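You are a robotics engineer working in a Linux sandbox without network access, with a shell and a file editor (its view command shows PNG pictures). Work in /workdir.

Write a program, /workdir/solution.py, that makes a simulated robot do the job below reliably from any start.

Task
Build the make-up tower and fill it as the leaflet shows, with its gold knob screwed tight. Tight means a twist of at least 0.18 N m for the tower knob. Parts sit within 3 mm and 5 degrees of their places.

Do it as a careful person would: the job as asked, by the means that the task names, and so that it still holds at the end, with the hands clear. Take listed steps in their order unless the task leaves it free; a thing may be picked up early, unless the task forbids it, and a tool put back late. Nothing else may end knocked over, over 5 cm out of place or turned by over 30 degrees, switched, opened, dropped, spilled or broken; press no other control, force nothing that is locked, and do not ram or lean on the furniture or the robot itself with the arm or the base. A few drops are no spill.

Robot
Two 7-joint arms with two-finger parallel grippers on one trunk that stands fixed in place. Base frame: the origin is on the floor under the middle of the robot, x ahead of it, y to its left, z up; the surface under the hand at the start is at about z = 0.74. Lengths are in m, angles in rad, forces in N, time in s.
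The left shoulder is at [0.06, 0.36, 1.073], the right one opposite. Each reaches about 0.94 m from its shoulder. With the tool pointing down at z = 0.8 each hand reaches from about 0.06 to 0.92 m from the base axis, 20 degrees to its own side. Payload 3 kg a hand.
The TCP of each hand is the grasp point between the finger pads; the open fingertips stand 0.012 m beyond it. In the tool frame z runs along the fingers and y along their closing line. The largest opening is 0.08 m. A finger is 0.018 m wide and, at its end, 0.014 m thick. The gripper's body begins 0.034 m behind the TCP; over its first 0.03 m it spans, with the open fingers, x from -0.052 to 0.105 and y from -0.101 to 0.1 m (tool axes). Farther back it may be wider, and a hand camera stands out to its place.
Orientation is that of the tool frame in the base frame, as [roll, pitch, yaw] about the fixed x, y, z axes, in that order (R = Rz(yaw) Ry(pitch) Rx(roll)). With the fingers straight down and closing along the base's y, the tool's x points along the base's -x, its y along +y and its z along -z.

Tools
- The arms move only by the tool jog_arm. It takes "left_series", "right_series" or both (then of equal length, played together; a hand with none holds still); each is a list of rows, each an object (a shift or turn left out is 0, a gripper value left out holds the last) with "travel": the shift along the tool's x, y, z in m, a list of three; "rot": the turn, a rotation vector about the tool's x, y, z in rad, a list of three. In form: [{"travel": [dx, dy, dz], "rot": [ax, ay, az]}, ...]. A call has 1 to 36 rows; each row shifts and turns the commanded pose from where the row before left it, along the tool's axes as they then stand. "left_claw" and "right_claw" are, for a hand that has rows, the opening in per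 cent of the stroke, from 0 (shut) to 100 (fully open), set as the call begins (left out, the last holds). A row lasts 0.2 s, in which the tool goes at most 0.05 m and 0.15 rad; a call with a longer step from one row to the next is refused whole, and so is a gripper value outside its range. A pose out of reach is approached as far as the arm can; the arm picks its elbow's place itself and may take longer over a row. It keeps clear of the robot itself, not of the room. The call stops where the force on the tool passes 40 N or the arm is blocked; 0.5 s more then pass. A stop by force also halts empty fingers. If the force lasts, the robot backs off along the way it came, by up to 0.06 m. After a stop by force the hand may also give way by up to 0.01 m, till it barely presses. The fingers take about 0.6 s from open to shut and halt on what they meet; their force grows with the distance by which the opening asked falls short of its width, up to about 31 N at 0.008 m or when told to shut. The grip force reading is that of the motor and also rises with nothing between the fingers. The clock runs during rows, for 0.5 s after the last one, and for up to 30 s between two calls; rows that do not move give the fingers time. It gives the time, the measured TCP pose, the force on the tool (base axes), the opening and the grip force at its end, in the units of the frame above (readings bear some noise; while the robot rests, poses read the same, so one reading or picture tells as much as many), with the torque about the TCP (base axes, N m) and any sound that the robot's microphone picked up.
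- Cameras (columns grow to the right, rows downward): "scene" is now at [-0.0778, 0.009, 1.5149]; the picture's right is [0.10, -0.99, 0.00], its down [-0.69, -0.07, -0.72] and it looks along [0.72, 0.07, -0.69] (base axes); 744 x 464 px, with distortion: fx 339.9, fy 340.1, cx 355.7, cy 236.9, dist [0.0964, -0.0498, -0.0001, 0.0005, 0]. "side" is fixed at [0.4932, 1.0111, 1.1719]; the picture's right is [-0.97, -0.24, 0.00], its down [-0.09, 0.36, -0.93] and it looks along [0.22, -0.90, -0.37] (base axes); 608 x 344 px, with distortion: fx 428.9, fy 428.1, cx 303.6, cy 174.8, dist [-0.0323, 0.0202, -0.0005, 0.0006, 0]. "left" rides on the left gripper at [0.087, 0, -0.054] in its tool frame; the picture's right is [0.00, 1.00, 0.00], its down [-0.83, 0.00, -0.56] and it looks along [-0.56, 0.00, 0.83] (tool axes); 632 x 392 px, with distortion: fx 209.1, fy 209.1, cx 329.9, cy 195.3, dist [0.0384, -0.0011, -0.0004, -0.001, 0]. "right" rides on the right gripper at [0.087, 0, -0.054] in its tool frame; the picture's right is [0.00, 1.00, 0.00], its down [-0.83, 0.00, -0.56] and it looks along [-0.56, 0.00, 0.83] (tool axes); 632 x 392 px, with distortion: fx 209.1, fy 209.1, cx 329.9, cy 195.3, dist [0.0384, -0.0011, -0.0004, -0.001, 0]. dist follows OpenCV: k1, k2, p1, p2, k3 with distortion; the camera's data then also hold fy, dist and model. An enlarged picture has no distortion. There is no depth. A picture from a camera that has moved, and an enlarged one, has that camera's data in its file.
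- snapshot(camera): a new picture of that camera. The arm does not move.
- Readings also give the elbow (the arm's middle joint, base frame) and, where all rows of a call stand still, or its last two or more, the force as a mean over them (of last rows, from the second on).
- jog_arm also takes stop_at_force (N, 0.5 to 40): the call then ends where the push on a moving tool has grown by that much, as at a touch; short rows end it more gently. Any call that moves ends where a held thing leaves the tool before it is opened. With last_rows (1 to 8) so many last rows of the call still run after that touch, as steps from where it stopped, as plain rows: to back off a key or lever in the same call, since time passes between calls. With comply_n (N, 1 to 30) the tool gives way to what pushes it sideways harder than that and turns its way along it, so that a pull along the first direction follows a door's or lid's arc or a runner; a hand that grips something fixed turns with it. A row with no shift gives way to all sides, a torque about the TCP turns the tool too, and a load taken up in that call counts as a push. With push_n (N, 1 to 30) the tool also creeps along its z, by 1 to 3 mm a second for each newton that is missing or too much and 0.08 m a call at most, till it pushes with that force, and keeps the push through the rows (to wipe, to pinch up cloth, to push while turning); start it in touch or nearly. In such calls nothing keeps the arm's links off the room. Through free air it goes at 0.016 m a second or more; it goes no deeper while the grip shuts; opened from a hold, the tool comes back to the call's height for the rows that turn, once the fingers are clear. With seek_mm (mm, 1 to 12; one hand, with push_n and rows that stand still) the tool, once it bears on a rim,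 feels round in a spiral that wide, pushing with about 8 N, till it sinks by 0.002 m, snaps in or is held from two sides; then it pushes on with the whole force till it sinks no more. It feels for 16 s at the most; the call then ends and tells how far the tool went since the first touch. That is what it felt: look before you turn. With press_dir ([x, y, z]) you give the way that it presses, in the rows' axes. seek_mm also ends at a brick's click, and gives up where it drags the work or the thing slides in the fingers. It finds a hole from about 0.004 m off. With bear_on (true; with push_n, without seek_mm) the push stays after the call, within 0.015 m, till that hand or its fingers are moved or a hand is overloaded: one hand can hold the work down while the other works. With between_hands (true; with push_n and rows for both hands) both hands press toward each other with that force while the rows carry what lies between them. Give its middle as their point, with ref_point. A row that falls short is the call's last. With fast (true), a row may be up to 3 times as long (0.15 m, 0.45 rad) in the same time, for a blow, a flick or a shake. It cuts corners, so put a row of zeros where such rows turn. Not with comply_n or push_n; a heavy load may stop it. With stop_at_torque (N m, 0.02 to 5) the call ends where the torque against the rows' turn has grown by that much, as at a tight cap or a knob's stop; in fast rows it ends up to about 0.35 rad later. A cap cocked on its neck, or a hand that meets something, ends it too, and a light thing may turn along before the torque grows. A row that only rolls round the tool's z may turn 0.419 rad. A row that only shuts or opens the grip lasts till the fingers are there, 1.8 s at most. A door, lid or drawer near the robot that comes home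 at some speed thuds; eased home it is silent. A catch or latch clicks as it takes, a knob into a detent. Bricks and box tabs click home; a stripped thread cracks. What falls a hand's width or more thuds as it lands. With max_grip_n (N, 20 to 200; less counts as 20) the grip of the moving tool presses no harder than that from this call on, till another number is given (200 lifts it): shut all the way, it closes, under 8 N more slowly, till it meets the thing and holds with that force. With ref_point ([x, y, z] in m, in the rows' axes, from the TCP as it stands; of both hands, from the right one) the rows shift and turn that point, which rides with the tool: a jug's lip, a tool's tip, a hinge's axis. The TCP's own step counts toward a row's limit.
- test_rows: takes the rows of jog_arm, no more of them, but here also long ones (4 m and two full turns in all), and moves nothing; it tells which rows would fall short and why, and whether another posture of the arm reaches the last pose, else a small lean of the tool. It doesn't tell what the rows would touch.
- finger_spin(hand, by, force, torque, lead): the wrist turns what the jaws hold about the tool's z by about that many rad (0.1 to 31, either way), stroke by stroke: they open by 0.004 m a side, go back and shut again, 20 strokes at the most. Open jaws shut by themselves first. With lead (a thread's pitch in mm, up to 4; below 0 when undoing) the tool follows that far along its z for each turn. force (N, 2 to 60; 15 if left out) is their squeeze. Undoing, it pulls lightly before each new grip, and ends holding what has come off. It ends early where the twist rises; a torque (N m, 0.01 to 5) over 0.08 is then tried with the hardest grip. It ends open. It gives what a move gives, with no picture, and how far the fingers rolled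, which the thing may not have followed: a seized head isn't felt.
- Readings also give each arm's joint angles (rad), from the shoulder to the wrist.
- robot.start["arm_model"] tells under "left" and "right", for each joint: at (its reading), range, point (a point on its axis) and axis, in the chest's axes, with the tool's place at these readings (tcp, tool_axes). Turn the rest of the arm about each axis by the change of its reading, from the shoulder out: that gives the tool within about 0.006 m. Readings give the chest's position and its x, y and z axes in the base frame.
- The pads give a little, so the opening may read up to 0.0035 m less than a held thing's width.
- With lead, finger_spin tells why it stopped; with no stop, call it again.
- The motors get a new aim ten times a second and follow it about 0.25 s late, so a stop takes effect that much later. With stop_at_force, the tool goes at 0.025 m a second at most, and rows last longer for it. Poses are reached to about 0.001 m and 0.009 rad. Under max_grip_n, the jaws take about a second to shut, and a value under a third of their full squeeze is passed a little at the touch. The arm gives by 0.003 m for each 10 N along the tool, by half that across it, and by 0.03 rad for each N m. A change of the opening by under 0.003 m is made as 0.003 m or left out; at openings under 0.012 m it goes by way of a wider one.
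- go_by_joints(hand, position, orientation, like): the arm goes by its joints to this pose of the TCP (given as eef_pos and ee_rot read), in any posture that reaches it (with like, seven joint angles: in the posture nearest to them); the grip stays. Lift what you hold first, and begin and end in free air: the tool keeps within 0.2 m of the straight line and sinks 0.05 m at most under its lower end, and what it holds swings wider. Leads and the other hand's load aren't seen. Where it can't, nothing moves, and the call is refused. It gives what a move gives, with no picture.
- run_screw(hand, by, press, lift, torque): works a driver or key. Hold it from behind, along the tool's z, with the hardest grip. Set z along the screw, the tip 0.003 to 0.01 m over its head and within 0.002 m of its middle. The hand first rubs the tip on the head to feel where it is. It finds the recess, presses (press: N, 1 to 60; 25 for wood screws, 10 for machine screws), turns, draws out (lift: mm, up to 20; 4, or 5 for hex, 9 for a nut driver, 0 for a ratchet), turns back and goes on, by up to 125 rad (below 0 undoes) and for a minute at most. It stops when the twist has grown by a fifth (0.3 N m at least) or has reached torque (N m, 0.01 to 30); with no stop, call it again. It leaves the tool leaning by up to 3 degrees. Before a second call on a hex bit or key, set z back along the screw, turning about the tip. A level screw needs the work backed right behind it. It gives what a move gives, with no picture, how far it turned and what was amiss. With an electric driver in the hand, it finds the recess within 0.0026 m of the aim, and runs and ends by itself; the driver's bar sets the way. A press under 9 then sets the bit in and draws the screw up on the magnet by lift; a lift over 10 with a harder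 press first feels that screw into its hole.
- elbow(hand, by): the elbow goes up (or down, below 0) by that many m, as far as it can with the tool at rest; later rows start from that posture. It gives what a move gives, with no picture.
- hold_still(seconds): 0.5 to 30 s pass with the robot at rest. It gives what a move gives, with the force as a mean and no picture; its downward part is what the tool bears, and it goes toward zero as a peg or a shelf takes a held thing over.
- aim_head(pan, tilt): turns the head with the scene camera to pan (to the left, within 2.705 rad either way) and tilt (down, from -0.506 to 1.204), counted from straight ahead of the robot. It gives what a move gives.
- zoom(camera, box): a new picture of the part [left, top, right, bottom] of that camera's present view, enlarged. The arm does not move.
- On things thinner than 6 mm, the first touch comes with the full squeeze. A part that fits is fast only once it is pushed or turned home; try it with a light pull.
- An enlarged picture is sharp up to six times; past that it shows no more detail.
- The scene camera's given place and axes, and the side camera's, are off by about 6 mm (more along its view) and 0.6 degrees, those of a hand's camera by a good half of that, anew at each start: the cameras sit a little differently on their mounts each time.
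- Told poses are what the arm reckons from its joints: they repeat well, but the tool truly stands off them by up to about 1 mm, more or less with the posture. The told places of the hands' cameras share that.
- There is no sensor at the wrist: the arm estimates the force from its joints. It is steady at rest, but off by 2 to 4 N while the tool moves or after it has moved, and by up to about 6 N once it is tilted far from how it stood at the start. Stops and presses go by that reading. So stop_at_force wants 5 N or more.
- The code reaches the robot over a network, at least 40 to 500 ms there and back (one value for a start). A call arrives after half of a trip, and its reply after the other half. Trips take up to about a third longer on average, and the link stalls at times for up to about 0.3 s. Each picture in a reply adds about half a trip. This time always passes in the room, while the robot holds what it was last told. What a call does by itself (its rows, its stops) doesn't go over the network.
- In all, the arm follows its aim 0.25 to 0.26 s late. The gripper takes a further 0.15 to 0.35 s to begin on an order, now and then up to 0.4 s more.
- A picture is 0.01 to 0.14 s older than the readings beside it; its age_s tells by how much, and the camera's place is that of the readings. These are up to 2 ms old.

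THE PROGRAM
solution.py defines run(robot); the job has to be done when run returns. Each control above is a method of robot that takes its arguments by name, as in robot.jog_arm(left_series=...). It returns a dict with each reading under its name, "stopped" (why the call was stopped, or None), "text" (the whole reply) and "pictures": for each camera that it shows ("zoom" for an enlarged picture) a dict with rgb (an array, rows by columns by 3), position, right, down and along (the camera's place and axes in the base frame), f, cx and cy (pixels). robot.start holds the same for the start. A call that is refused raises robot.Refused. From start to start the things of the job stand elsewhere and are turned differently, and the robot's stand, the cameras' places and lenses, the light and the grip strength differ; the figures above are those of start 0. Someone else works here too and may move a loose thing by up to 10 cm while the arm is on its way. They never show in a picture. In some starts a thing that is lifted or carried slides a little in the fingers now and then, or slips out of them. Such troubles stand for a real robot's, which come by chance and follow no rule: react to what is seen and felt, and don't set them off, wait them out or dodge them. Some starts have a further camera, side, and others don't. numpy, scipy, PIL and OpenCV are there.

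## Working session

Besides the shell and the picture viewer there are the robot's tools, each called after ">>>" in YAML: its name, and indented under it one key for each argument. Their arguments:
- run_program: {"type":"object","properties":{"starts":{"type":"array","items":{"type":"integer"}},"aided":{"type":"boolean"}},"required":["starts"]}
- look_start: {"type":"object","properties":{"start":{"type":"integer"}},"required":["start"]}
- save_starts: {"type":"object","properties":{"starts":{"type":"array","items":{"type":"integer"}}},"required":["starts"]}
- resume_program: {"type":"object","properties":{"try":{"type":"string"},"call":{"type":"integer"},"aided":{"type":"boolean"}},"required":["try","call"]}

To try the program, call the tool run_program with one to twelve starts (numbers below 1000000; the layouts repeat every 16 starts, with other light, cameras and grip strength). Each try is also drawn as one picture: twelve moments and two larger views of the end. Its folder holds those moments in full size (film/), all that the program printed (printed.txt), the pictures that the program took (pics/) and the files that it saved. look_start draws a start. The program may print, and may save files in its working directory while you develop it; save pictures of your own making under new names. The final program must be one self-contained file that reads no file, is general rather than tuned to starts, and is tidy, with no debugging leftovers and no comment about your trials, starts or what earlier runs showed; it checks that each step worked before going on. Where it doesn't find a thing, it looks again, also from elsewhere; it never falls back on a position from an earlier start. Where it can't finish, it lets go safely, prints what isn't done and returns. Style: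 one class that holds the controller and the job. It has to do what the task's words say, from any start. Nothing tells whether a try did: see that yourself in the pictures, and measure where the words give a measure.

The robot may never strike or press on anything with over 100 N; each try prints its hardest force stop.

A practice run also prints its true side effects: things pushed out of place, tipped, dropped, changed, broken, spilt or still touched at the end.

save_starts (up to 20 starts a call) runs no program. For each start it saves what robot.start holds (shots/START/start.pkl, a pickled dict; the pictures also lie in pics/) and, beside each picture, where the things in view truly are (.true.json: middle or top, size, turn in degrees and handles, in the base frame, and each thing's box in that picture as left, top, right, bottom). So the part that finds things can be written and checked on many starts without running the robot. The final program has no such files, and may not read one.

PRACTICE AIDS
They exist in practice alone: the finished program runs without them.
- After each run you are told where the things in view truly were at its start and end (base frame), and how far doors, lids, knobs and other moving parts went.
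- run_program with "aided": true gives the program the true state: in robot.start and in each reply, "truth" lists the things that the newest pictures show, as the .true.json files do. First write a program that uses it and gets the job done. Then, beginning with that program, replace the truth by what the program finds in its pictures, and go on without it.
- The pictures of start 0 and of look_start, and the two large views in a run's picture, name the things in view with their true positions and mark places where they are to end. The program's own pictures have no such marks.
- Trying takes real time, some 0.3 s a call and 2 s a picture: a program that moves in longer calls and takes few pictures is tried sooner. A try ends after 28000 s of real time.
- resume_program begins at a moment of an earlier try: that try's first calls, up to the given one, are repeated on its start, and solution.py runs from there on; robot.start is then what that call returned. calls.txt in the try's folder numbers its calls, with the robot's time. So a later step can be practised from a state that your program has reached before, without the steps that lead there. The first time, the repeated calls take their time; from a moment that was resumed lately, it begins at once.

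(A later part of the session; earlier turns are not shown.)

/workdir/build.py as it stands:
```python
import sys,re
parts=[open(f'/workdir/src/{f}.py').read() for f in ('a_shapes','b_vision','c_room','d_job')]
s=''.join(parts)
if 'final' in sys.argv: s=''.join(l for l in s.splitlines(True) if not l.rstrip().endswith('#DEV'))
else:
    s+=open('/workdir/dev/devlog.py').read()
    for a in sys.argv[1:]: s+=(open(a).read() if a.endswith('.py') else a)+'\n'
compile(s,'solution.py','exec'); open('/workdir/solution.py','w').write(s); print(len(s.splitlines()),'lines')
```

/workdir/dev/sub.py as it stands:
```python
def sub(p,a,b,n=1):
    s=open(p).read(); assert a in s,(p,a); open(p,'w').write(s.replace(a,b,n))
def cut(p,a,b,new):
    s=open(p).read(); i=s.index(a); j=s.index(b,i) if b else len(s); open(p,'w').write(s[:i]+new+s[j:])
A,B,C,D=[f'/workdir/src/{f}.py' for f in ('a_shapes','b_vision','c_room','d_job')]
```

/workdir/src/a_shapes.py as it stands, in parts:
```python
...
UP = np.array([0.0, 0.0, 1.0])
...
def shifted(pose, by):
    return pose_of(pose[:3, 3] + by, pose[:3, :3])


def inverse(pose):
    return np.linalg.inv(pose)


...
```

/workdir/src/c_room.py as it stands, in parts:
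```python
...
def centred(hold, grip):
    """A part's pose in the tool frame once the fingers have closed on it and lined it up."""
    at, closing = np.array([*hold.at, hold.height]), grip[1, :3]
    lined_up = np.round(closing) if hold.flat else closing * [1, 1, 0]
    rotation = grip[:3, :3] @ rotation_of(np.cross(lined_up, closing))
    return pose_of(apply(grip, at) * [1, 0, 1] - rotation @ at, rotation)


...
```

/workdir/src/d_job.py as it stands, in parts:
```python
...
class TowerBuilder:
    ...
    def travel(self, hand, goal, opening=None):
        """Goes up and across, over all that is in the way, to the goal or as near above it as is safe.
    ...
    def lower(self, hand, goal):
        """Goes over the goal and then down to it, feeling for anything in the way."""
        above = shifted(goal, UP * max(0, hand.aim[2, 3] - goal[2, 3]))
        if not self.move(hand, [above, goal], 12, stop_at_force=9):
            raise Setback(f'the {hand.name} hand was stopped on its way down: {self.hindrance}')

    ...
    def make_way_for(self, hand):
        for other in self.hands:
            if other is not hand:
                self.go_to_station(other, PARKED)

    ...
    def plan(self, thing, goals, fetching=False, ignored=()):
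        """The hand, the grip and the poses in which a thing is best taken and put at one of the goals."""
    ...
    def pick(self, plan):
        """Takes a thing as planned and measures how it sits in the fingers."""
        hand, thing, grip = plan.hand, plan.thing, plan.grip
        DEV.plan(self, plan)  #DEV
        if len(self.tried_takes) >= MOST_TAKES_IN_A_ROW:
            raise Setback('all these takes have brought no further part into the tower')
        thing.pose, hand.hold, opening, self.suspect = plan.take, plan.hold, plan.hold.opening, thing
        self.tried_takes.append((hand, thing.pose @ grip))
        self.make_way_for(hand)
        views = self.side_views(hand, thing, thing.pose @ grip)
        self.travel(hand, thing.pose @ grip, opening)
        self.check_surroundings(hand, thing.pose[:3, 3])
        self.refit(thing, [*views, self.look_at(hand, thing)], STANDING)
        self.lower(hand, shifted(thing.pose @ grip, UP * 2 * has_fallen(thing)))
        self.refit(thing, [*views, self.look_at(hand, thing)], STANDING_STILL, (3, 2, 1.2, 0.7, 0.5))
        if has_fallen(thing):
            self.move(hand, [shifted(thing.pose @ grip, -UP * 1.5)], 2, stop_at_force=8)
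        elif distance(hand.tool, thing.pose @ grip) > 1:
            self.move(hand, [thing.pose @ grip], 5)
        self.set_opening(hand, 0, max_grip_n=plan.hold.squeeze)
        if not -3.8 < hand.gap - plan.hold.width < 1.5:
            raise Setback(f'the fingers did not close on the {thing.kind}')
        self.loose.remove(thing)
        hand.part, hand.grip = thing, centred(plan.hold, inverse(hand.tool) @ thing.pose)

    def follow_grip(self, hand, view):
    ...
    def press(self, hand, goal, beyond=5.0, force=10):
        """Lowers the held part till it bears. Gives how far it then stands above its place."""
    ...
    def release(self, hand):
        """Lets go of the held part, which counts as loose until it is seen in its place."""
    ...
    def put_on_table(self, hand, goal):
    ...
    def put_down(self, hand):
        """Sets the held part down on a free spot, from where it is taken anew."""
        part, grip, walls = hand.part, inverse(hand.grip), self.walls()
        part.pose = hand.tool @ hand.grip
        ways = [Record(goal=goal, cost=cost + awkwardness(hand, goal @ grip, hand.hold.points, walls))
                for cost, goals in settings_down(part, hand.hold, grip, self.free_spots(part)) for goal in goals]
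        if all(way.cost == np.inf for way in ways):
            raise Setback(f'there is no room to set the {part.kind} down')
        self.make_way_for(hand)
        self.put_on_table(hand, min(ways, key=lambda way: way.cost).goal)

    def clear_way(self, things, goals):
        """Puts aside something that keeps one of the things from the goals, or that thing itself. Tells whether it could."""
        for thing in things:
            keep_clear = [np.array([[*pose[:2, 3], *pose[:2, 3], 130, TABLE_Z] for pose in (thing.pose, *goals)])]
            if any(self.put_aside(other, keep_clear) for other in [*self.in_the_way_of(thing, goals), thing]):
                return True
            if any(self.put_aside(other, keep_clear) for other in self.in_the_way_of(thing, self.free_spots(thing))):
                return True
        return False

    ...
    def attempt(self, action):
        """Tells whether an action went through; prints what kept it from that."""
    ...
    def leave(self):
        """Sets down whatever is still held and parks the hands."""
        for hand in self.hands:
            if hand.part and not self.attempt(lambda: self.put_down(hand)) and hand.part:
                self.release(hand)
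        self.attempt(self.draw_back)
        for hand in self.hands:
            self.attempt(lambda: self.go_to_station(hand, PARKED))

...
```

```bash
cd /workdir && cat > /tmp/p2.py <<'EOF'
import sys; sys.path.insert(0,'/workdir/dev')
from sub import *
sub(D,'''        hand.part, hand.grip = thing, centred(plan.hold, inverse(hand.tool) @ thing.pose)
''','''        hand.part, hand.grip, hand.taken_at = thing, centred(plan.hold, inverse(hand.tool) @ thing.pose), hand.tool
''')
cut(D,'''        if all(way.cost == np.inf for way in ways):''','''    def clear_way''','''        if any(way.cost < np.inf for way in ways):
            self.make_way_for(hand)
            self.put_on_table(hand, min(ways, key=lambda way: way.cost).goal)
        else:
            self.put_back(hand)

    def put_back(self, hand):
        """Lowers the held part where it was taken, till it bears on something, and lets go of it."""
        self.make_way_for(hand)
        self.travel(hand, hand.taken_at)
        self.lower(hand, shifted(hand.taken_at, UP * 20))
        self.press(hand, hand.taken_at @ hand.grip)
        self.suspect = self.release(hand)
        self.travel(hand, hand.aim)

''')
sub(D,'''        """Sets down whatever is still held and parks the hands."""
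        for hand in self.hands:
            if hand.part and not self.attempt(lambda: self.put_down(hand)) and hand.part:
                self.release(hand)
''','''        """Sets down whatever is still held and parks the hands."""
        for hand, set_down in product(self.hands, (self.put_down, self.put_back)):
            if hand.part:
                self.attempt(lambda: set_down(hand))
''')
EOF
python /tmp/p2.py && python build.py dev/drops.py "DROP_KINDS=[]; DEV_SETBACKS=7; only('column','large tier','bottle','small tier'); SHIFT_AT={'large tier':0,'bottle':1,'small tier':0}"
```

```text
2206 lines
```

>>> run_program:
  starts: [0,14,15,7]
  aided: true

```text
start 0: the program ran to its end; ended at 752 s after 453 calls; force stops 0; side effects: none; picture: runs/027_start0/film.png
truly, at the start (base frame, m): tower base middle [0.778, 0.111, 0.757], turned -89.0 degrees; cream pot middle [0.895, 0.514, 0.76], turned 74.0 degrees; divider middle [0.633, 0.514, 0.771], turned -2.0 degrees; cream pot middle [0.612, 0.227, 0.76], turned -6.0 degrees; divider middle [0.632, 0.479, 0.771], turned -2.0 degrees; cream pot middle [0.606, 0.093, 0.76], turned -17.0 degrees; divider middle [0.631, 0.444, 0.771], turned -2.0 degrees; cream pot middle [0.71, 0.329, 0.76], turned -41.0 degrees; divider middle [0.629, 0.409, 0.771], turned -2.0 degrees; tower column middle [0.656, -0.261, 0.784], turned -144.0 degrees; large tier middle [0.855, 0.354, 0.791], turned -90.0 degrees; small tier middle [0.935, -0.248, 0.755], turned -4.0 degrees; serum bottle middle [0.835, -0.312, 0.767], turned -13.0 degrees; black lipstick middle [0.696, -0.347, 0.774], turned -21.0 degrees; serum bottle middle [0.682, -0.106, 0.767], turned 134.0 degrees; black lipstick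 middle [0.661, -0.045, 0.774], turned 106.0 degrees
truly, at the end (base frame, m): tower base middle [0.658, 0.057, 0.757], turned -90.0 degrees; cream pot middle [0.895, 0.514, 0.76], turned 74.0 degrees; divider middle [0.633, 0.514, 0.771], turned -2.0 degrees; cream pot middle [0.612, 0.227, 0.76], turned -6.0 degrees; divider middle [0.632, 0.479, 0.771], turned -2.0 degrees; cream pot middle [0.617, 0.317, 0.76], turned 12.0 degrees; divider middle [0.631, 0.444, 0.771], turned -2.0 degrees; cream pot middle [0.71, 0.329, 0.76], turned -41.0 degrees; divider middle [0.629, 0.409, 0.771], turned -2.0 degrees; tower column middle [0.658, 0.057, 0.796], turned -90.0 degrees; large tier middle [0.658, 0.058, 0.873], turned 179.0 degrees; small tier middle [0.658, 0.058, 0.899], turned -89.0 degrees; serum bottle middle [0.705, 0.103, 0.854], turned 32.0 degrees; black lipstick middle [0.696, -0.347, 0.774], turned -21.0 degrees; serum bottle middle [0.611, 0.012, 0.854], turned -136.0 degrees; black lipstick middle [0.662, -0.168, 0.774], turned 92.0 degrees
Setback: the large tier does not go into its place.
Setback: the large tier is not where it was.
Setback: the large tier is not where it was.
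Not done: 4 x pot not in place, 4 x divider not in place, 1 x knob not in place, 4 x lipstick not in place.

start 14: the program ran to its end; ended at 1774 s after 784 calls; force stops 0; side effects: none; picture: runs/027_start14/film.png
truly, at the start (base frame, m): tower base middle [0.75, 0.006, 0.757], turned -95.0 degrees; cream pot middle [0.593, 0.238, 0.76], turned 57.0 degrees; divider middle [0.634, 0.423, 0.771], turned 22.0 degrees; cream pot middle [0.597, 0.169, 0.76], turned -87.0 degrees; divider middle [0.647, 0.391, 0.771], turned 22.0 degrees; cream pot middle [0.553, -0.034, 0.76], turned 128.0 degrees; divider middle [0.661, 0.359, 0.771], turned 22.0 degrees; cream pot middle [0.69, 0.177, 0.76], turned -47.0 degrees; divider middle [0.674, 0.326, 0.771], turned 22.0 degrees; tower column middle [0.626, -0.272, 0.784], turned 160.0 degrees; large tier middle [0.906, 0.272, 0.791], turned -148.0 degrees; small tier middle [0.88, -0.278, 0.755], turned -73.0 degrees; serum bottle middle [0.763, -0.408, 0.767], turned 139.0 degrees; black lipstick middle [0.783, -0.297, 0.774], turned -139.0 degrees; serum bottle middle [0.735, -0.245, 0.767], turned -149.0 degrees; black lipstick middle [0.588, 0.048, 0.774], turned -115.0 degrees
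truly, at the end (base frame, m): tower base middle [0.723, -0.003, 0.757], turned -90.0 degrees; cream pot middle [0.593, 0.238, 0.76], turned 57.0 degrees; divider middle [0.634, 0.423, 0.771], turned 22.0 degrees; cream pot middle [0.597, 0.169, 0.76], turned -87.0 degrees; divider middle [0.647, 0.391, 0.771], turned 22.0 degrees; cream pot middle [0.553, -0.034, 0.76], turned 128.0 degrees; divider middle [0.661, 0.359, 0.771], turned 22.0 degrees; cream pot middle [0.69, 0.177, 0.76], turned -47.0 degrees; divider middle [0.674, 0.326, 0.771], turned 22.0 degrees; tower column middle [0.723, -0.003, 0.796], turned -88.0 degrees; large tier middle [0.723, -0.004, 0.873], turned -177.0 degrees; small tier middle [0.723, -0.004, 0.899], turned -87.0 degrees; serum bottle middle [0.679, -0.053, 0.854], turned 145.0 degrees; black lipstick middle [0.783, -0.297, 0.774], turned -139.0 degrees; serum bottle middle [0.772, -0.048, 0.854], turned 151.0 degrees; black lipstick middle [0.588, 0.048, 0.774], turned -115.0 degrees
Setback: the large tier is not where it was.
Setback: the large tier does not go into its place.
Setback: the large tier is not where it was.
Setback: the bottle has slipped out of the fingers.
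Setback: the bottle has slipped out of the fingers.
Setback: the bottle has slipped out of the fingers.
Setback: the large tier is not where it was.
Not done: 4 x pot not in place, 4 x divider not in place, 1 x knob not in place, 4 x lipstick not in place.

start 15: the program ran to its end; ended at 1079 s after 510 calls; force stops 1, the hardest at 40 N; side effects: none; picture: runs/027_start15/film.png
truly, at the start (base frame, m): tower base middle [0.804, 0.08, 0.757], turned -80.0 degrees; cream pot middle [0.886, 0.466, 0.76], turned -72.0 degrees; divider middle [0.621, 0.498, 0.771], turned 27.0 degrees; cream pot middle [0.631, 0.159, 0.76], turned 47.0 degrees; divider middle [0.637, 0.467, 0.771], turned 27.0 degrees; cream pot middle [0.71, 0.327, 0.76], turned -93.0 degrees; divider middle [0.653, 0.436, 0.771], turned 27.0 degrees; cream pot middle [0.596, 0.306, 0.76], turned 76.0 degrees; divider middle [0.669, 0.404, 0.771], turned 27.0 degrees; tower column middle [0.615, -0.059, 0.784], turned 24.0 degrees; large tier middle [0.845, 0.317, 0.791], turned 177.0 degrees; small tier middle [0.906, -0.253, 0.755], turned -20.0 degrees; serum bottle middle [0.79, -0.447, 0.767], turned 16.0 degrees; black lipstick middle [0.676, -0.13, 0.774], turned 171.0 degrees; serum bottle middle [0.738, -0.207, 0.767], turned -26.0 degrees; black lipstick middle [0.688, -0.281, 0.774], turned 151.0 degrees
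truly, at the end (base frame, m): tower base middle [0.678, 0.012, 0.757], turned -180.0 degrees; cream pot middle [0.886, 0.466, 0.76], turned -72.0 degrees; divider middle [0.621, 0.498, 0.771], turned 27.0 degrees; cream pot middle [0.631, 0.159, 0.76], turned 47.0 degrees; divider middle [0.637, 0.467, 0.771], turned 27.0 degrees; cream pot middle [0.71, 0.327, 0.76], turned -93.0 degrees; divider middle [0.653, 0.436, 0.771], turned 27.0 degrees; cream pot middle [0.596, 0.306, 0.76], turned 76.0 degrees; divider middle [0.669, 0.404, 0.771], turned 27.0 degrees; tower column middle [0.678, 0.012, 0.796], turned -1.0 degrees; large tier middle [0.679, 0.013, 0.873], turned 89.0 degrees; small tier middle [0.679, 0.013, 0.899], turned 89.0 degrees; serum bottle middle [0.633, 0.061, 0.854], turned 148.0 degrees; black lipstick middle [0.676, -0.13, 0.774], turned 171.0 degrees; serum bottle middle [0.631, -0.033, 0.854], turned 93.0 degrees; black lipstick middle [0.688, -0.281, 0.774], turned 151.0 degrees
Setback: the large tier does not go into its place.
Setback: the large tier is not where it was.
Setback: the large tier is not where it was.
Setback: the bottle does not sit in its place.
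Setback: the large tier is not where it was.
Not done: 4 x pot not in place, 4 x divider not in place, 1 x knob not in place, 4 x lipstick not in place.

start 7: the program ran to its end; ended at 746 s after 429 calls; force stops 0; side effects: none; picture: runs/027_start7/film.png
truly, at the start (base frame, m): tower base middle [0.769, 0.129, 0.757], turned -87.0 degrees; cream pot middle [0.618, 0.394, 0.76], turned -115.0 degrees; divider middle [0.642, 0.568, 0.771], turned 14.0 degrees; cream pot middle [0.575, 0.309, 0.76], turned -71.0 degrees; divider middle [0.651, 0.534, 0.771], turned 14.0 degrees; cream pot middle [0.801, 0.33, 0.76], turned -89.0 degrees; divider middle [0.659, 0.5, 0.771], turned 14.0 degrees; cream pot middle [0.706, 0.305, 0.76], turned -47.0 degrees; divider middle [0.667, 0.466, 0.771], turned 14.0 degrees; tower column middle [0.595, 0.109, 0.784], turned -68.0 degrees; large tier middle [0.944, 0.491, 0.791], turned 110.0 degrees; small tier middle [0.876, -0.107, 0.755], turned -64.0 degrees; serum bottle middle [0.853, -0.341, 0.767], turned 139.0 degrees; black lipstick middle [0.645, -0.051, 0.774], turned -3.0 degrees; serum bottle middle [0.696, -0.315, 0.767], turned 159.0 degrees; black lipstick middle [0.712, -0.194, 0.774], turned 125.0 degrees
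truly, at the end (base frame, m): tower base middle [0.663, 0.093, 0.757], turned -90.0 degrees; cream pot middle [0.618, 0.394, 0.76], turned -115.0 degrees; divider middle [0.642, 0.568, 0.771], turned 14.0 degrees; cream pot middle [0.575, 0.309, 0.76], turned -71.0 degrees; divider middle [0.651, 0.534, 0.771], turned 14.0 degrees; cream pot middle [0.801, 0.33, 0.76], turned -89.0 degrees; divider middle [0.659, 0.5, 0.771], turned 14.0 degrees; cream pot middle [0.706, 0.305, 0.76], turned -47.0 degrees; divider middle [0.667, 0.466, 0.771], turned 14.0 degrees; tower column middle [0.663, 0.093, 0.796], turned -90.0 degrees; large tier middle [0.663, 0.093, 0.873], turned 1.0 degrees; small tier middle [0.663, 0.093, 0.899], turned -90.0 degrees; serum bottle middle [0.709, 0.14, 0.854], turned 109.0 degrees; black lipstick middle [0.645, -0.051, 0.774], turned -3.0 degrees; serum bottle middle [0.616, 0.139, 0.854], turned -154.0 degrees; black lipstick middle [0.712, -0.194, 0.774], turned 125.0 degrees
Setback: the large tier does not go into its place.
Setback: the large tier is not where it was.
Setback: the large tier is not where it was.
Not done: 4 x pot not in place, 4 x divider not in place, 1 x knob not in place, 4 x lipstick not in place.
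```

```bash
cd /workdir && python dev/dg.py 027 | cut -c1-420; grep -n "40 N\|passes\|force" runs/027_start15/log.txt | grep -v "'orce'" | head; grep -n "SHIFT\|tower \|SETBACK" runs/027_start15/log.txt | cut -c1-250
```

```text
start0  potL. lipR. basL. colR. larL~0.2(18.1)(17.9)(18.0)
  !170 the large tier does not go into its place. larL. botR(-1.9) botR
  !268 the large tier is not where it was. botR. botR. botR. smaR~0.8 !382. smaR. tw[0.87 2.15] min col5
start14  basL. colR. larL~0.6
  !96 the large tier is not where it was [F122 lar 855,233,740 z1.0 0.73/0.88] larL~0.2(17.7)(17.8)(17.6)
  !154 the large tier does not go into its place. larL. botR. botR
  !253 the large tier is not where it was. botR(5.1)(6.3)(3.8) botR
  !329 the bottle has slipped out of the fingers [F383 pot 593,238,740 z1.0 0.73/0.91] [F397 bot 720,-240,754 z-0.0 0.59/0.60] botR{1.6>1.6,0.6>0.0}. [F430 bot 702,-448,753 z-0.0 0.72/0.63] botR{1.6>0.0,0.5>1.1}. [F463 bot 683,-482,740 z1.0 0.61/0.83] botR !472 [F528 pot 593,238,740 z1.0 0.74/0.88] [F541 bot 684,-483,754 z-0.0 0.69/0.61] botR{1.6>0.0,0.5>1.1} !553 [F608 pot 593,238,740 z1.0 0.71/0.91] [F622 bot 676,-
  !713 the large tier is not where it was<SLID@726>. smaR. tw[6.85 6.55] min col0
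start15  colR. basL~0.2. colR. larL~0.2(17.6)(17.3)(17.4)
  !148 the large tier does not go into its place. larL. botR. botR
  !244 the large tier is not where it was. botR(4.9) !296. botR.
  !347 the bottle does not sit in its place [F372 bot 633,60,828 z1.0 0.44/0.90] botR. botR~0.4. smaR~0.4
  !432 the large tier is not where it was. smaR. tw[-1.6 -1.5] min col34
start7  colL. basL. colR(17.5). larL~0.8(17.6)(18.2)(17.9)
  !152 the large tier does not go into its place. larL. botR. botR
  !249 the large tier is not where it was. botR. botR. botR~0.2. smaR~0.4 !358. smaR. tw[0.9 0.52] min col11
107:[124 261] NOTE SHIFT [ 25.66 -40.52   0.  ]
132:[148 296] SETBACK the large tier does not go into its place
137:[156 309] survey tower 0.25 0.94 48.4 sma63/83 (62/84) (rac0/0) (div0/0) pot71/92 pot67/92 pot69/84 lip54/84 lip49/80 lip51/77 lip39/80 (39/79) bot71/89 bot70/88 bot64/90 bot53/88 (53/88) kno72/74 (72/74) missing {'rack': 1, 'divider': 4, 'pot': 
139:[160 321] survey tower 0.93 0.94 0.7 sma68/84 (68/83) pot71/92 pot69/85 pot22/86 lip55/85 lip52/77 lip39/85 lip30/89 (30/89) bot71/89 bot70/88 bot64/90 bot63/83 (63/83) kno72/74 (72/74) missing {'rack': 1, 'divider': 4, 'pot': 1}
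141:[164 335] survey tower 0.88 0.93 1.0 sma68/83 (68/83) rac44/89 (50/83) 55/94|57/71|51/64 12/91|12/60|12/57 10/89|11/64|0/70 54/95|57/71|55/62 pot69/85 pot58/87 pot41/81 pot10/81 lip57/83 lip55/79 lip41/89 lip30/91 (31/91) bot71/89 bot70/88 bot64/
156:[185 390] survey tower 0.69 0.94 1.4 lar68/91 (68/90) sma66/86 (65/85) rac56/94 (56/94) 33/96|-9/42|-34/55 35/95|-10/38|-33/64 33/96|-11/31|-17/64 44/94|-5/20|-4/53 pot80/86 pot76/87 pot78/80 pot69/89 (69/88) lip64/83 lip60/82 lip58/81 lip59/79 (
209:[240 502] NOTE SHIFT [59.13 47.98  0.  ]
213:[244 509] SETBACK the large tier is not where it was
220:[253 525] survey tower 0.18 0.55 76.6 sma56/86 (56/86) rac57/95 (57/95) 33/97|-9/36|-34/52 35/95|-10/38|-25/64 34/92|-4/32|-26/68 43/94|-6/21|-5/51 pot69/90 pot69/85 pot63/89 pot72/78 (72/78) lip62/89 lip56/90 lip53/82 lip33/89 bot63/91 bot50/100
236:[274 565] survey tower 0.52 0.54 0.3 sma68/84 (67/84) rac58/95 (58/95) 35/96|-5/38|-34/52 35/95|-9/40|-33/59 35/94|-12/34|-27/67 43/97|0/20|-5/56 pot79/89 pot75/90 pot77/86 pot71/82 (74/78) lip61/84 lip58/80 lip56/79 lip55/81 (55/81) bot75/89 bot
260:[296 615] SETBACK the large tier is not where it was
263:[301 626] survey tower 0.41 0.53 1.5 sma56/88 (57/87) rac57/95 (57/95) 35/99|-4/39|-34/51 35/96|-7/39|-32/63 35/94|-6/31|-28/74 42/94|-1/21|-7/49 pot68/89 pot64/90 pot69/83 pot71/79 (71/78) lip55/92 lip54/90 lip50/83 lip26/89 bot63/94 bot51/95 (5
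279:[322 665] survey tower 0.41 0.51 1.5 sma65/86 (64/86) rac58/95 (58/95) 33/99|-12/46|-34/48 33/95|-10/43|-34/63 33/94|-10/34|-22/70 43/97|-1/27|-5/52 pot75/88 pot78/84 pot78/83 pot76/77 (72/75) lip60/86 lip56/81 lip57/79 lip53/82 (52/81) bot74/93 
305:[347 720] SETBACK the bottle does not sit in its place
310:[357 736] survey tower 0.42 0.70 3.2 sma69/87 (69/87) rac56/95 (56/95) 35/96|-8/37|-33/49 35/96|-7/44|-34/63 34/94|-5/37|-20/71 42/94|-3/24|-5/49 pot78/88 pot76/90 pot78/86 pot76/76 (73/76) lip61/85 lip57/85 lip57/80 lip56/79 (56/79) bot73/92 bot
376:[428 887] NOTE SHIFT [34.74 56.34  0.  ]
381:[432 894] SETBACK the large tier is not where it was
384:[437 904] survey tower 0.24 0.74 66.5 rac57/93 (57/93) 34/97|-7/44|-34/50 35/86|-7/30|-32/65 35/93|-6/25|-28/69 39/93|9/18|-5/45 pot70/89 pot72/84 pot66/89 pot72/72 (72/72) lip55/93 lip54/89 lip53/83 kno63/94 (63/94) missing {'lipstick': 1}
386:[441 916] survey tower 0.72 0.74 1.0 rac57/93 (57/93) 34/97|-7/44|-33/49 35/86|-8/30|-32/65 35/93|-5/25|-28/70 39/93|3/20|-5/45 pot70/89 pot72/84 pot66/79 pot72/72 (72/72) lip54/89 lip50/82 lip29/78 kno63/94 (63/94) missing {'lipstick': 1}
390:[446 931] survey tower 0.72 0.75 0.7 rac65/88 (65/88) 71/93|46/43|48/39 73/90|45/38|44/54 69/96|35/43|49/57 69/93|49/30|65/55 pot70/89 pot49/83 pot51/75 pot32/75 (32/75) lip61/87 lip58/83 lip45/87 lip49/82 (49/82) kno66/90 (66/90) missing {}
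405:[467 976] survey tower 0.71 0.73 0.6 sma72/86 (72/86) rac57/94 (57/94) 36/99|-9/39|-34/53 33/89|-7/49|-35/75 35/97|-8/33|-31/66 37/93|-0/21|-5/52 pot79/88 pot74/90 pot78/83 pot73/79 (73/78) lip60/86 lip54/85 lip54/80 lip43/79 (43/79) kno74/92 (74
```

```bash
cd /workdir && cat src/a_shapes.py
```

```text
"""Builds the make-up tower of the leaflet and fills it.

Every part has a model made of drums and slabs. The hand cameras find the parts by matching the
models' colours and then fit their edges; the same models tell where a hand has room. Lengths are
in mm throughout and are turned into metres only at the robot's controls.
"""
from itertools import product
from types import SimpleNamespace

import cv2
import numpy as np
from scipy.spatial import ConvexHull, cKDTree
from scipy.spatial.transform import Rotation

QUARTER = np.pi / 2
TURN = 2 * np.pi
UP = np.array([0.0, 0.0, 1.0])
TABLE_Z = 740.0


class Record(SimpleNamespace):
    """A bundle of named values that equals only itself."""
    __eq__, __ne__, __hash__ = object.__eq__, object.__ne__, object.__hash__


# ------------------------------------------------------------------ poses (4 x 4 matrices)

def pose_of(position=(0, 0, 0), rotation=None):
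    pose = np.eye(4)
    pose[:3, 3] = position
    if rotation is not None:
        pose[:3, :3] = rotation
    return pose


def rotation_of(vector):
    return cv2.Rodrigues(np.asarray(vector, float))[0]


def vector_of(rotation):
    return Rotation.from_matrix(rotation).as_rotvec()


def about_z(angle):
    return rotation_of([0, 0, angle])


def shifted(pose, by):
    return pose_of(pose[:3, 3] + by, pose[:3, :3])


def inverse(pose):
    return np.linalg.inv(pose)


def apply(pose, points):
    return points @ pose[:3, :3].T + pose[:3, 3]


def distance(pose, other):
    return np.linalg.norm(pose[:3, 3] - other[:3, 3])


def angle_between(pose, other):
    return np.linalg.norm(vector_of(pose[:3, :3].T @ other[:3, :3]))


def heading(pose):
    """The turn of a pose about the vertical, read from its y axis."""
    return np.arctan2(-pose[0, 1], pose[1, 1])


def lean(pose):
    """How far a part's own z axis is from the vertical."""
    return np.arccos(np.clip(pose[2, 2], -1, 1))


def wrap(angle, period=TURN):
    return (angle + period / 2) % period - period / 2


def polar(radius, angle):
    return np.stack([radius * np.cos(angle), radius * np.sin(angle)], -1)


def cell_centres(low, high, step):
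    count = max(1, int(round((high - low) / step)))
    return low + (high - low) * (np.arange(count) + 0.5) / count


def lattice(*axes):
    return np.stack(np.meshgrid(*axes, indexing='ij'), -1).reshape(-1, len(axes))


# ------------------------------------------------------------------ models of the parts

# Each paint's range in brightness, redness and yellowness, as logarithms relative to the table.
PAINTS = {
    'table': ((-0.60, 0.30), (-0.03, 0.03), (-0.03, 0.03)),
    'white': ((-0.60, 0.80), (0.11, 0.22), (-0.12, -0.03)),
    'copper': ((-0.65, 0.35), (0.25, 0.52), (0.05, 0.27)),
    'mint': ((-0.80, 0.10), (-0.16, -0.05), (-0.03, 0.04)),
    'brown': ((-1.00, -0.20), (0.30, 0.70), (0.06, 0.32)),
    'black': ((-2.50, -0.85), (0.00, 0.25), (-0.20, 0.10)),
    'gold': ((-0.90, 0.40), (0.15, 0.45), (0.30, 1.20)),
    'pink': ((-0.70, 0.45), (0.25, 0.68), (-0.20, -0.08)),
    'wood': ((-0.80, 0.30), (0.22, 0.38), (0.10, 0.30)),
}
PAINT_INDEX = {name: i for i, name in enumerate(PAINTS)}
IN_SHADE = {'copper': 'brown', 'gold': 'brown', 'wood': 'brown'}


def drum(radius, z0, z1, paint, at=(0, 0), hole=0.0, taper=None, outline=False):
    """An upright cylinder, tube or cone; with outline its two contour lines count as edges."""
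    return Record(round=True, radius=radius, top_radius=radius if taper is None else taper, z0=z0, z1=z1,
                  at=np.array(at, float), hole=hole, paint=paint, outline=outline)


def slab(xs, ys, zs, paint, turn=0.0):
    low, high = np.array([xs, ys, zs], float).T
    return Record(round=False, low=low, high=high, axes=about_z(turn), paint=paint, outline=False)


def circle(radius, z, at=(0, 0), sign=0):
    """Edge samples as rows of point, tangent and sign (1: brighter inside, -1: darker inside)."""
    count = int(np.clip(radius * 1.5, 28, 72))
    angles = cell_centres(0, TURN, TURN / count)
    one = np.ones((count, 1))
    return np.hstack([polar(radius, angles) + at, z * one, polar(1, angles + QUARTER), 0 * one, sign * one])


def line(start, end, turn=0.0, sign=0, count=5):
    start, end = about_z(turn) @ start, about_z(turn) @ end
    points = start + (end - start) * np.linspace(0.15, 0.85, count)[:, None]
    tangent = (end - start) / np.linalg.norm(end - start)
    return np.hstack([points, np.tile([*tangent, sign], (count, 1))])


def rectangle(x0, x1, half, z, turn=0.0, sign=0, counts=(5, 5)):
    corners = [(x0, -half, z), (x1, -half, z), (x1, half, z), (x0, half, z)]
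    return np.vstack([line(corners[i], corners[(i + 1) % 4], turn, sign, counts[i % 2]) for i in range(4)])


def peg_edges(z0, z1):
    uprights = [line((7.75, 7.75, z0), (7.75, 7.75, z1), k * QUARTER) for k in range(4)]
    return [rectangle(-8, 8, 8, z0), rectangle(-8, 8, 8, z1), *uprights]


def rounded_corner(side, y):
    a = np.linspace(0.2, 1.37, 5)
    return np.c_[side * (23.2 + 11.8 * np.cos(a)), 0 * a + y, 33.6 + 11.8 * np.sin(a),
                 -side * np.sin(a), 0 * a, np.cos(a), 0 * a]


def surface(solid, step):
    """Samples of a solid's outside as rows of point, normal and area."""
    faces = []
    if solid.round:
        around = cell_centres(0, TURN, min(step / solid.radius, TURN / 12))
        angle, z = lattice(around, cell_centres(solid.z0, solid.z1, step)).T
        slope = (solid.top_radius - solid.radius) / (solid.z1 - solid.z0)
        radius, slant = solid.radius + slope * (z - solid.z0), np.hypot(1, slope)
        area = TURN * radius * slant * (solid.z1 - solid.z0) / len(z)
        faces.append(np.c_[polar(radius, angle) + solid.at, z, polar(1 / slant, angle), 0 * z - slope / slant, area])
        for outer, level, facing in ((solid.top_radius, solid.z1, 1), (solid.radius, solid.z0, -1)):
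            radii = cell_centres(solid.hole, outer, step)
            for radius in radii:
                angle = cell_centres(0, TURN, min(step / radius, TURN / 6))
                area = TURN * radius * (outer - solid.hole) / len(radii) / len(angle)
                faces.append(np.c_[polar(radius, angle) + solid.at, np.tile([level, 0, 0, facing, area], (len(angle), 1))])
        return np.vstack(faces)
    size = solid.high - solid.low
    for axis in range(3):
        for level, facing in ((solid.low[axis], -1), (solid.high[axis], 1)):
            points = lattice(*[[level] if k == axis else cell_centres(solid.low[k], solid.high[k], step) for k in range(3)])
            rest = [*(facing * solid.axes[:, axis]), size.prod() / size[axis] / len(points)]
            faces.append(np.c_[points @ solid.axes.T, np.tile(rest, (len(points), 1))])
    return np.vstack(faces)


def corners(solid):
    """Points whose convex hull is the solid."""
    if not solid.round:
        return lattice(*zip(solid.low, solid.high)) @ solid.axes.T
    angles = cell_centres(0, TURN, TURN / 24)
    return np.vstack([np.c_[polar(radius, angles) + solid.at, np.full(24, z)]
                      for radius, z in ((solid.radius, solid.z0), (solid.top_radius, solid.z1))])


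def blocked(solids, points, eye, skin=0.15):
    """Which of the points the solids hide from the eye; all are in the solids' own frame."""
    rays = eye - points
    rays[np.abs(rays) < 1e-9] = 1e-9
    hidden = np.zeros(len(points), bool)
    for solid in solids:
        if solid.round:
            ends = (np.array([[solid.z0 + skin], [solid.z1 - skin]]) - points[:, 2]) / rays[:, 2]
            first, last = np.maximum(ends.min(0), 0), np.minimum(ends.max(0), 1)
            slope = (solid.top_radius - solid.radius) / (solid.z1 - solid.z0)
            wall, widening = solid.radius - skin + slope * (points[:, 2] - solid.z0), slope * rays[:, 2]
            offset = points[:, :2] - solid.at
            a, b, c = (rays[:, :2] ** 2).sum(1), (offset * rays[:, :2]).sum(1), (offset ** 2).sum(1)
            nearest = np.clip((wall * widening - b) / (a - widening ** 2 + 1e-12), first, last)
            along = np.array([first, last, nearest])
            squared = (a * along + 2 * b) * along + c
            hit = (last > first) & (squared < (wall + widening * along) ** 2).any(0)
            hidden |= hit & (squared.max(0) > (solid.hole + skin) ** 2) if solid.hole else hit
        else:
            bounds = np.array([[solid.low + skin], [solid.high - skin]])
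            ends = (bounds - points @ solid.axes) / (rays @ solid.axes + 1e-12)
            hidden |= np.maximum(ends.min(0).max(1), 0) < np.minimum(ends.max(0).min(1), 1)
    return hidden


def model(solids, edges, period=0.0, step=5.0, shoulders=()):
    """A part's model. period is the turn after which it looks the same again (0: any turn);
    shoulders are a plate's rounded corners as x, z and radius."""
    skin = np.vstack([np.c_[rows, np.full(len(rows), PAINT_INDEX[solid.paint])]
                      for solid in solids for rows in [surface(solid, step)]])
    hull = np.vstack([corners(solid) for solid in solids])
    return Record(solids=solids, edges=np.vstack(edges), skin=skin, hull=hull, period=period, shoulders=shoulders,
                  paints=sorted({PAINT_INDEX[solid.paint] for solid in solids}),
                  radius=np.linalg.norm(hull[:, :2], axis=1).max(), height=hull[:, 2].max(),
                  centre=UP * np.average(skin[:, 2], weights=skin[:, 6]), mean_area=ConvexHull(hull).area / 4)


AXES = [k * QUARTER for k in range(4)]
RINGS = [polar(66.0, angle + QUARTER / 2) for angle in AXES]
CUPS = [polar(34.6, angle) for angle in AXES]
SLOT_WALLS = np.array([(-5.7, -1.5), (1.5, 5.7)])
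RACK_PLACES = [np.array([0, y, 8]) for y in (-52.5, -17.5, 17.5, 52.5)]
# How a divider can stand in a slot: upright, or tipped to either side.
SLOT_STANCES = [np.eye(4)] + [pose_of(6 * UP, rotation_of([angle, 0, 0])) @ pose_of(-5.5 * UP) for angle in (-0.21, 0.21)]

MODELS = {
    'base': model(
        [drum(109.8, 0, 12, 'white'), drum(109.8, 11, 26, 'copper', hole=104), slab((-8, 8), (-8, 8), (12, 32.3), 'white'),
         *[drum(24.7, 12, 18.3, 'white', at, hole=22) for at in RINGS],
         *[slab((27.3, 104), wall, (12, 21), 'white', turn) for turn in AXES for wall in SLOT_WALLS]],
        [circle(109.8, 26), circle(103.6, 12, sign=1), rectangle(-8, 8, 8, 32.3, sign=1),
         *[circle(radius, z, at, sign) for at in RINGS for radius, z, sign in ((24.7, 18.9, 1), (21.75, 17.8, -1))],
         *[rectangle(27.3, 105, 5.6, 22.2, turn, 1, (12, 2)) for turn in AXES],
         *[rectangle(30.3, 101.7, 2.4, 21, turn, -1, (12, 1)) for turn in AXES]],
        QUARTER, 18),
    'pot': model(
        [drum(21, 0, 28, 'mint', outline=True), drum(21.5, 28, 38.5, 'copper', outline=True),
         drum(21.5, 38.5, 40, 'copper', taper=20)],
        [circle(21, 1.5), circle(21.5, 28), circle(21.5, 38.5), circle(20, 40)], step=7),
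    'divider': model(
        [slab((-35, 35), (-1.95, 1.95), (0, 35), 'pink'), slab((-23.2, 23.2), (-1.95, 1.95), (35, 45.4), 'pink')],
        [rows for y in (-1.95, 1.95) for rows in (
            line((-30, y, 45.4), (30, y, 45.4), count=12), line((-40, y, 0), (40, y, 0), count=12),
            line((-35, y, -4), (-35, y, 39), count=9), line((35, y, -4), (35, y, 39), count=9),
            rounded_corner(-1, y), rounded_corner(1, y))] + [line((x, -1.5, 0), (x, 1.5, 0)) for x in (-35, 35)],
        np.pi, 8, [(-23.2, 33.6, 11.8), (23.2, 33.6, 11.8)]),
    'rack': model(
        [slab((-45, 45), (-70, 70), (0, 8), 'wood'),
         *[slab((-39.5, 39.5), y + wall, (8, 17.5), 'wood') for _, y, _ in RACK_PLACES for wall in SLOT_WALLS]],
        [rectangle(-44.9, 44.9, 69.9, 7.9, counts=(12, 18))], np.pi, 14),
    'column': model(
        [drum(16, 0, 70, 'copper', outline=True), slab((-7.9, 7.9), (-7.9, 7.9), (70, 86.5), 'white')],
        [circle(16, 0.3), circle(16, 70), *peg_edges(70, 86.5)], QUARTER, 7),
    'large tier': model(
        [drum(87.9, 0, 6, 'white'), drum(87.7, 5, 15.3, 'copper', hole=83.4), drum(16, 6, 62, 'copper', outline=True),
         slab((-7.9, 7.9), (-7.9, 7.9), (62, 89.5), 'white'), drum(4, 89.5, 102.5, 'white', outline=True),
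         *[drum(16.7, 6, 15.2, 'white', at, hole=14.7) for at in RINGS]],
        [circle(87.7, 15.3), circle(83.4, 6, sign=1), circle(87.9, 0.2), circle(16, 6), circle(16, 62), *peg_edges(62, 89.5),
         *[circle(radius, z, at, sign) for at in RINGS for radius, z, sign in ((16.7, 15.2, 1), (14, 14.2, -1))]],
        QUARTER, 14),
    'bottle': model(
        [drum(13.5, 0, 11, 'brown', outline=True), drum(13.5, 11, 28, 'white', outline=True), drum(13.5, 28, 32, 'brown'),
         drum(13.5, 32, 38, 'brown', taper=8), drum(8, 38, 52, 'white', outline=True), drum(8, 52, 54, 'white', taper=6)],
        [circle(13.5, 1), circle(13.5, 11), circle(13.5, 28), circle(13.5, 32), circle(8, 38), circle(8, 52), circle(6, 54)]),
    'small tier': model(
        [drum(49, 0, 5, 'white'), drum(15, 5, 30, 'copper', outline=True),
         *[drum(13, 5, 15.6, 'copper', at, hole=10.5) for at in CUPS]],
        [circle(49, 5, sign=1), circle(15, 5), circle(15, 30), rectangle(-8.35, 8.35, 8.35, 30, sign=-1),
         *[circle(radius, z, at) for at in CUPS for radius, z in ((13, 15.6), (13, 5), (10.5, 5), (10.5, 14.9))]],
        QUARTER, 8),
    'knob': model(
        [drum(14.7, 0, 17.5, 'gold', outline=True), drum(14.7, 17.5, 22, 'gold', taper=11)],
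        [circle(14.7, 1.4), circle(11, 22)]),
    'lipstick': model(
        [drum(9.8, 0, 25, 'black', outline=True), drum(10, 25, 28.7, 'gold'), drum(10, 28.7, 66, 'black', outline=True),
         drum(10, 66, 68, 'black', taper=8)],
        [circle(9.8, 0.5), circle(10, 25), circle(10, 28.7), circle(10, 66), circle(8, 68)]),
}


def placed(solid, pose):
    """A solid after a shift and a turn about the vertical."""
    if solid.round:
        *at, z = apply(pose, np.r_[solid.at, 0])
        return drum(solid.radius, solid.z0 + z, solid.z1 + z, solid.paint, at, solid.hole, solid.top_radius, solid.outline)
    turn = heading(pose) + heading(solid.axes)
    by = pose[:3, 3] @ about_z(turn)
    return slab(*zip(solid.low + by, solid.high + by), solid.paint, turn)


def assembly(parts, period=TURN):
    """One model of several upright parts, each given as its model and its pose."""
    solids = [placed(solid, pose) for shape, pose in parts for solid in shape.solids]
    edges = [np.c_[apply(pose, shape.edges[:, :3]), shape.edges[:, 3:6] @ pose[:3, :3].T, shape.edges[:, 6]] for shape, pose in parts]
    return model(solids, edges, period, 14)


def loaded_rack(places):
    """The model of the rack with dividers in these of its places."""
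    dividers = [(MODELS['divider'], pose_of(place)) for place in places]
    return assembly([(MODELS['rack'], np.eye(4)), *dividers], TURN if len(places) % len(RACK_PLACES) else np.pi)


def hand_solids(gap):
    """What of a hand its own camera sees, in the tool frame."""
    half = gap / 2
    fingers = [slab((-width, width), sorted((side * (half + inner), side * (half + outer))), zs, 'black')
               for side in (-1, 1) for width, inner, outer, zs in ((9.5, -0.3, 15, (-9, 10.5)), (11.5, 1, 28, (-40, -5)))]
    return [*fingers, slab((-34, 34), (-104, 104), (-100, -33), 'white')]
```

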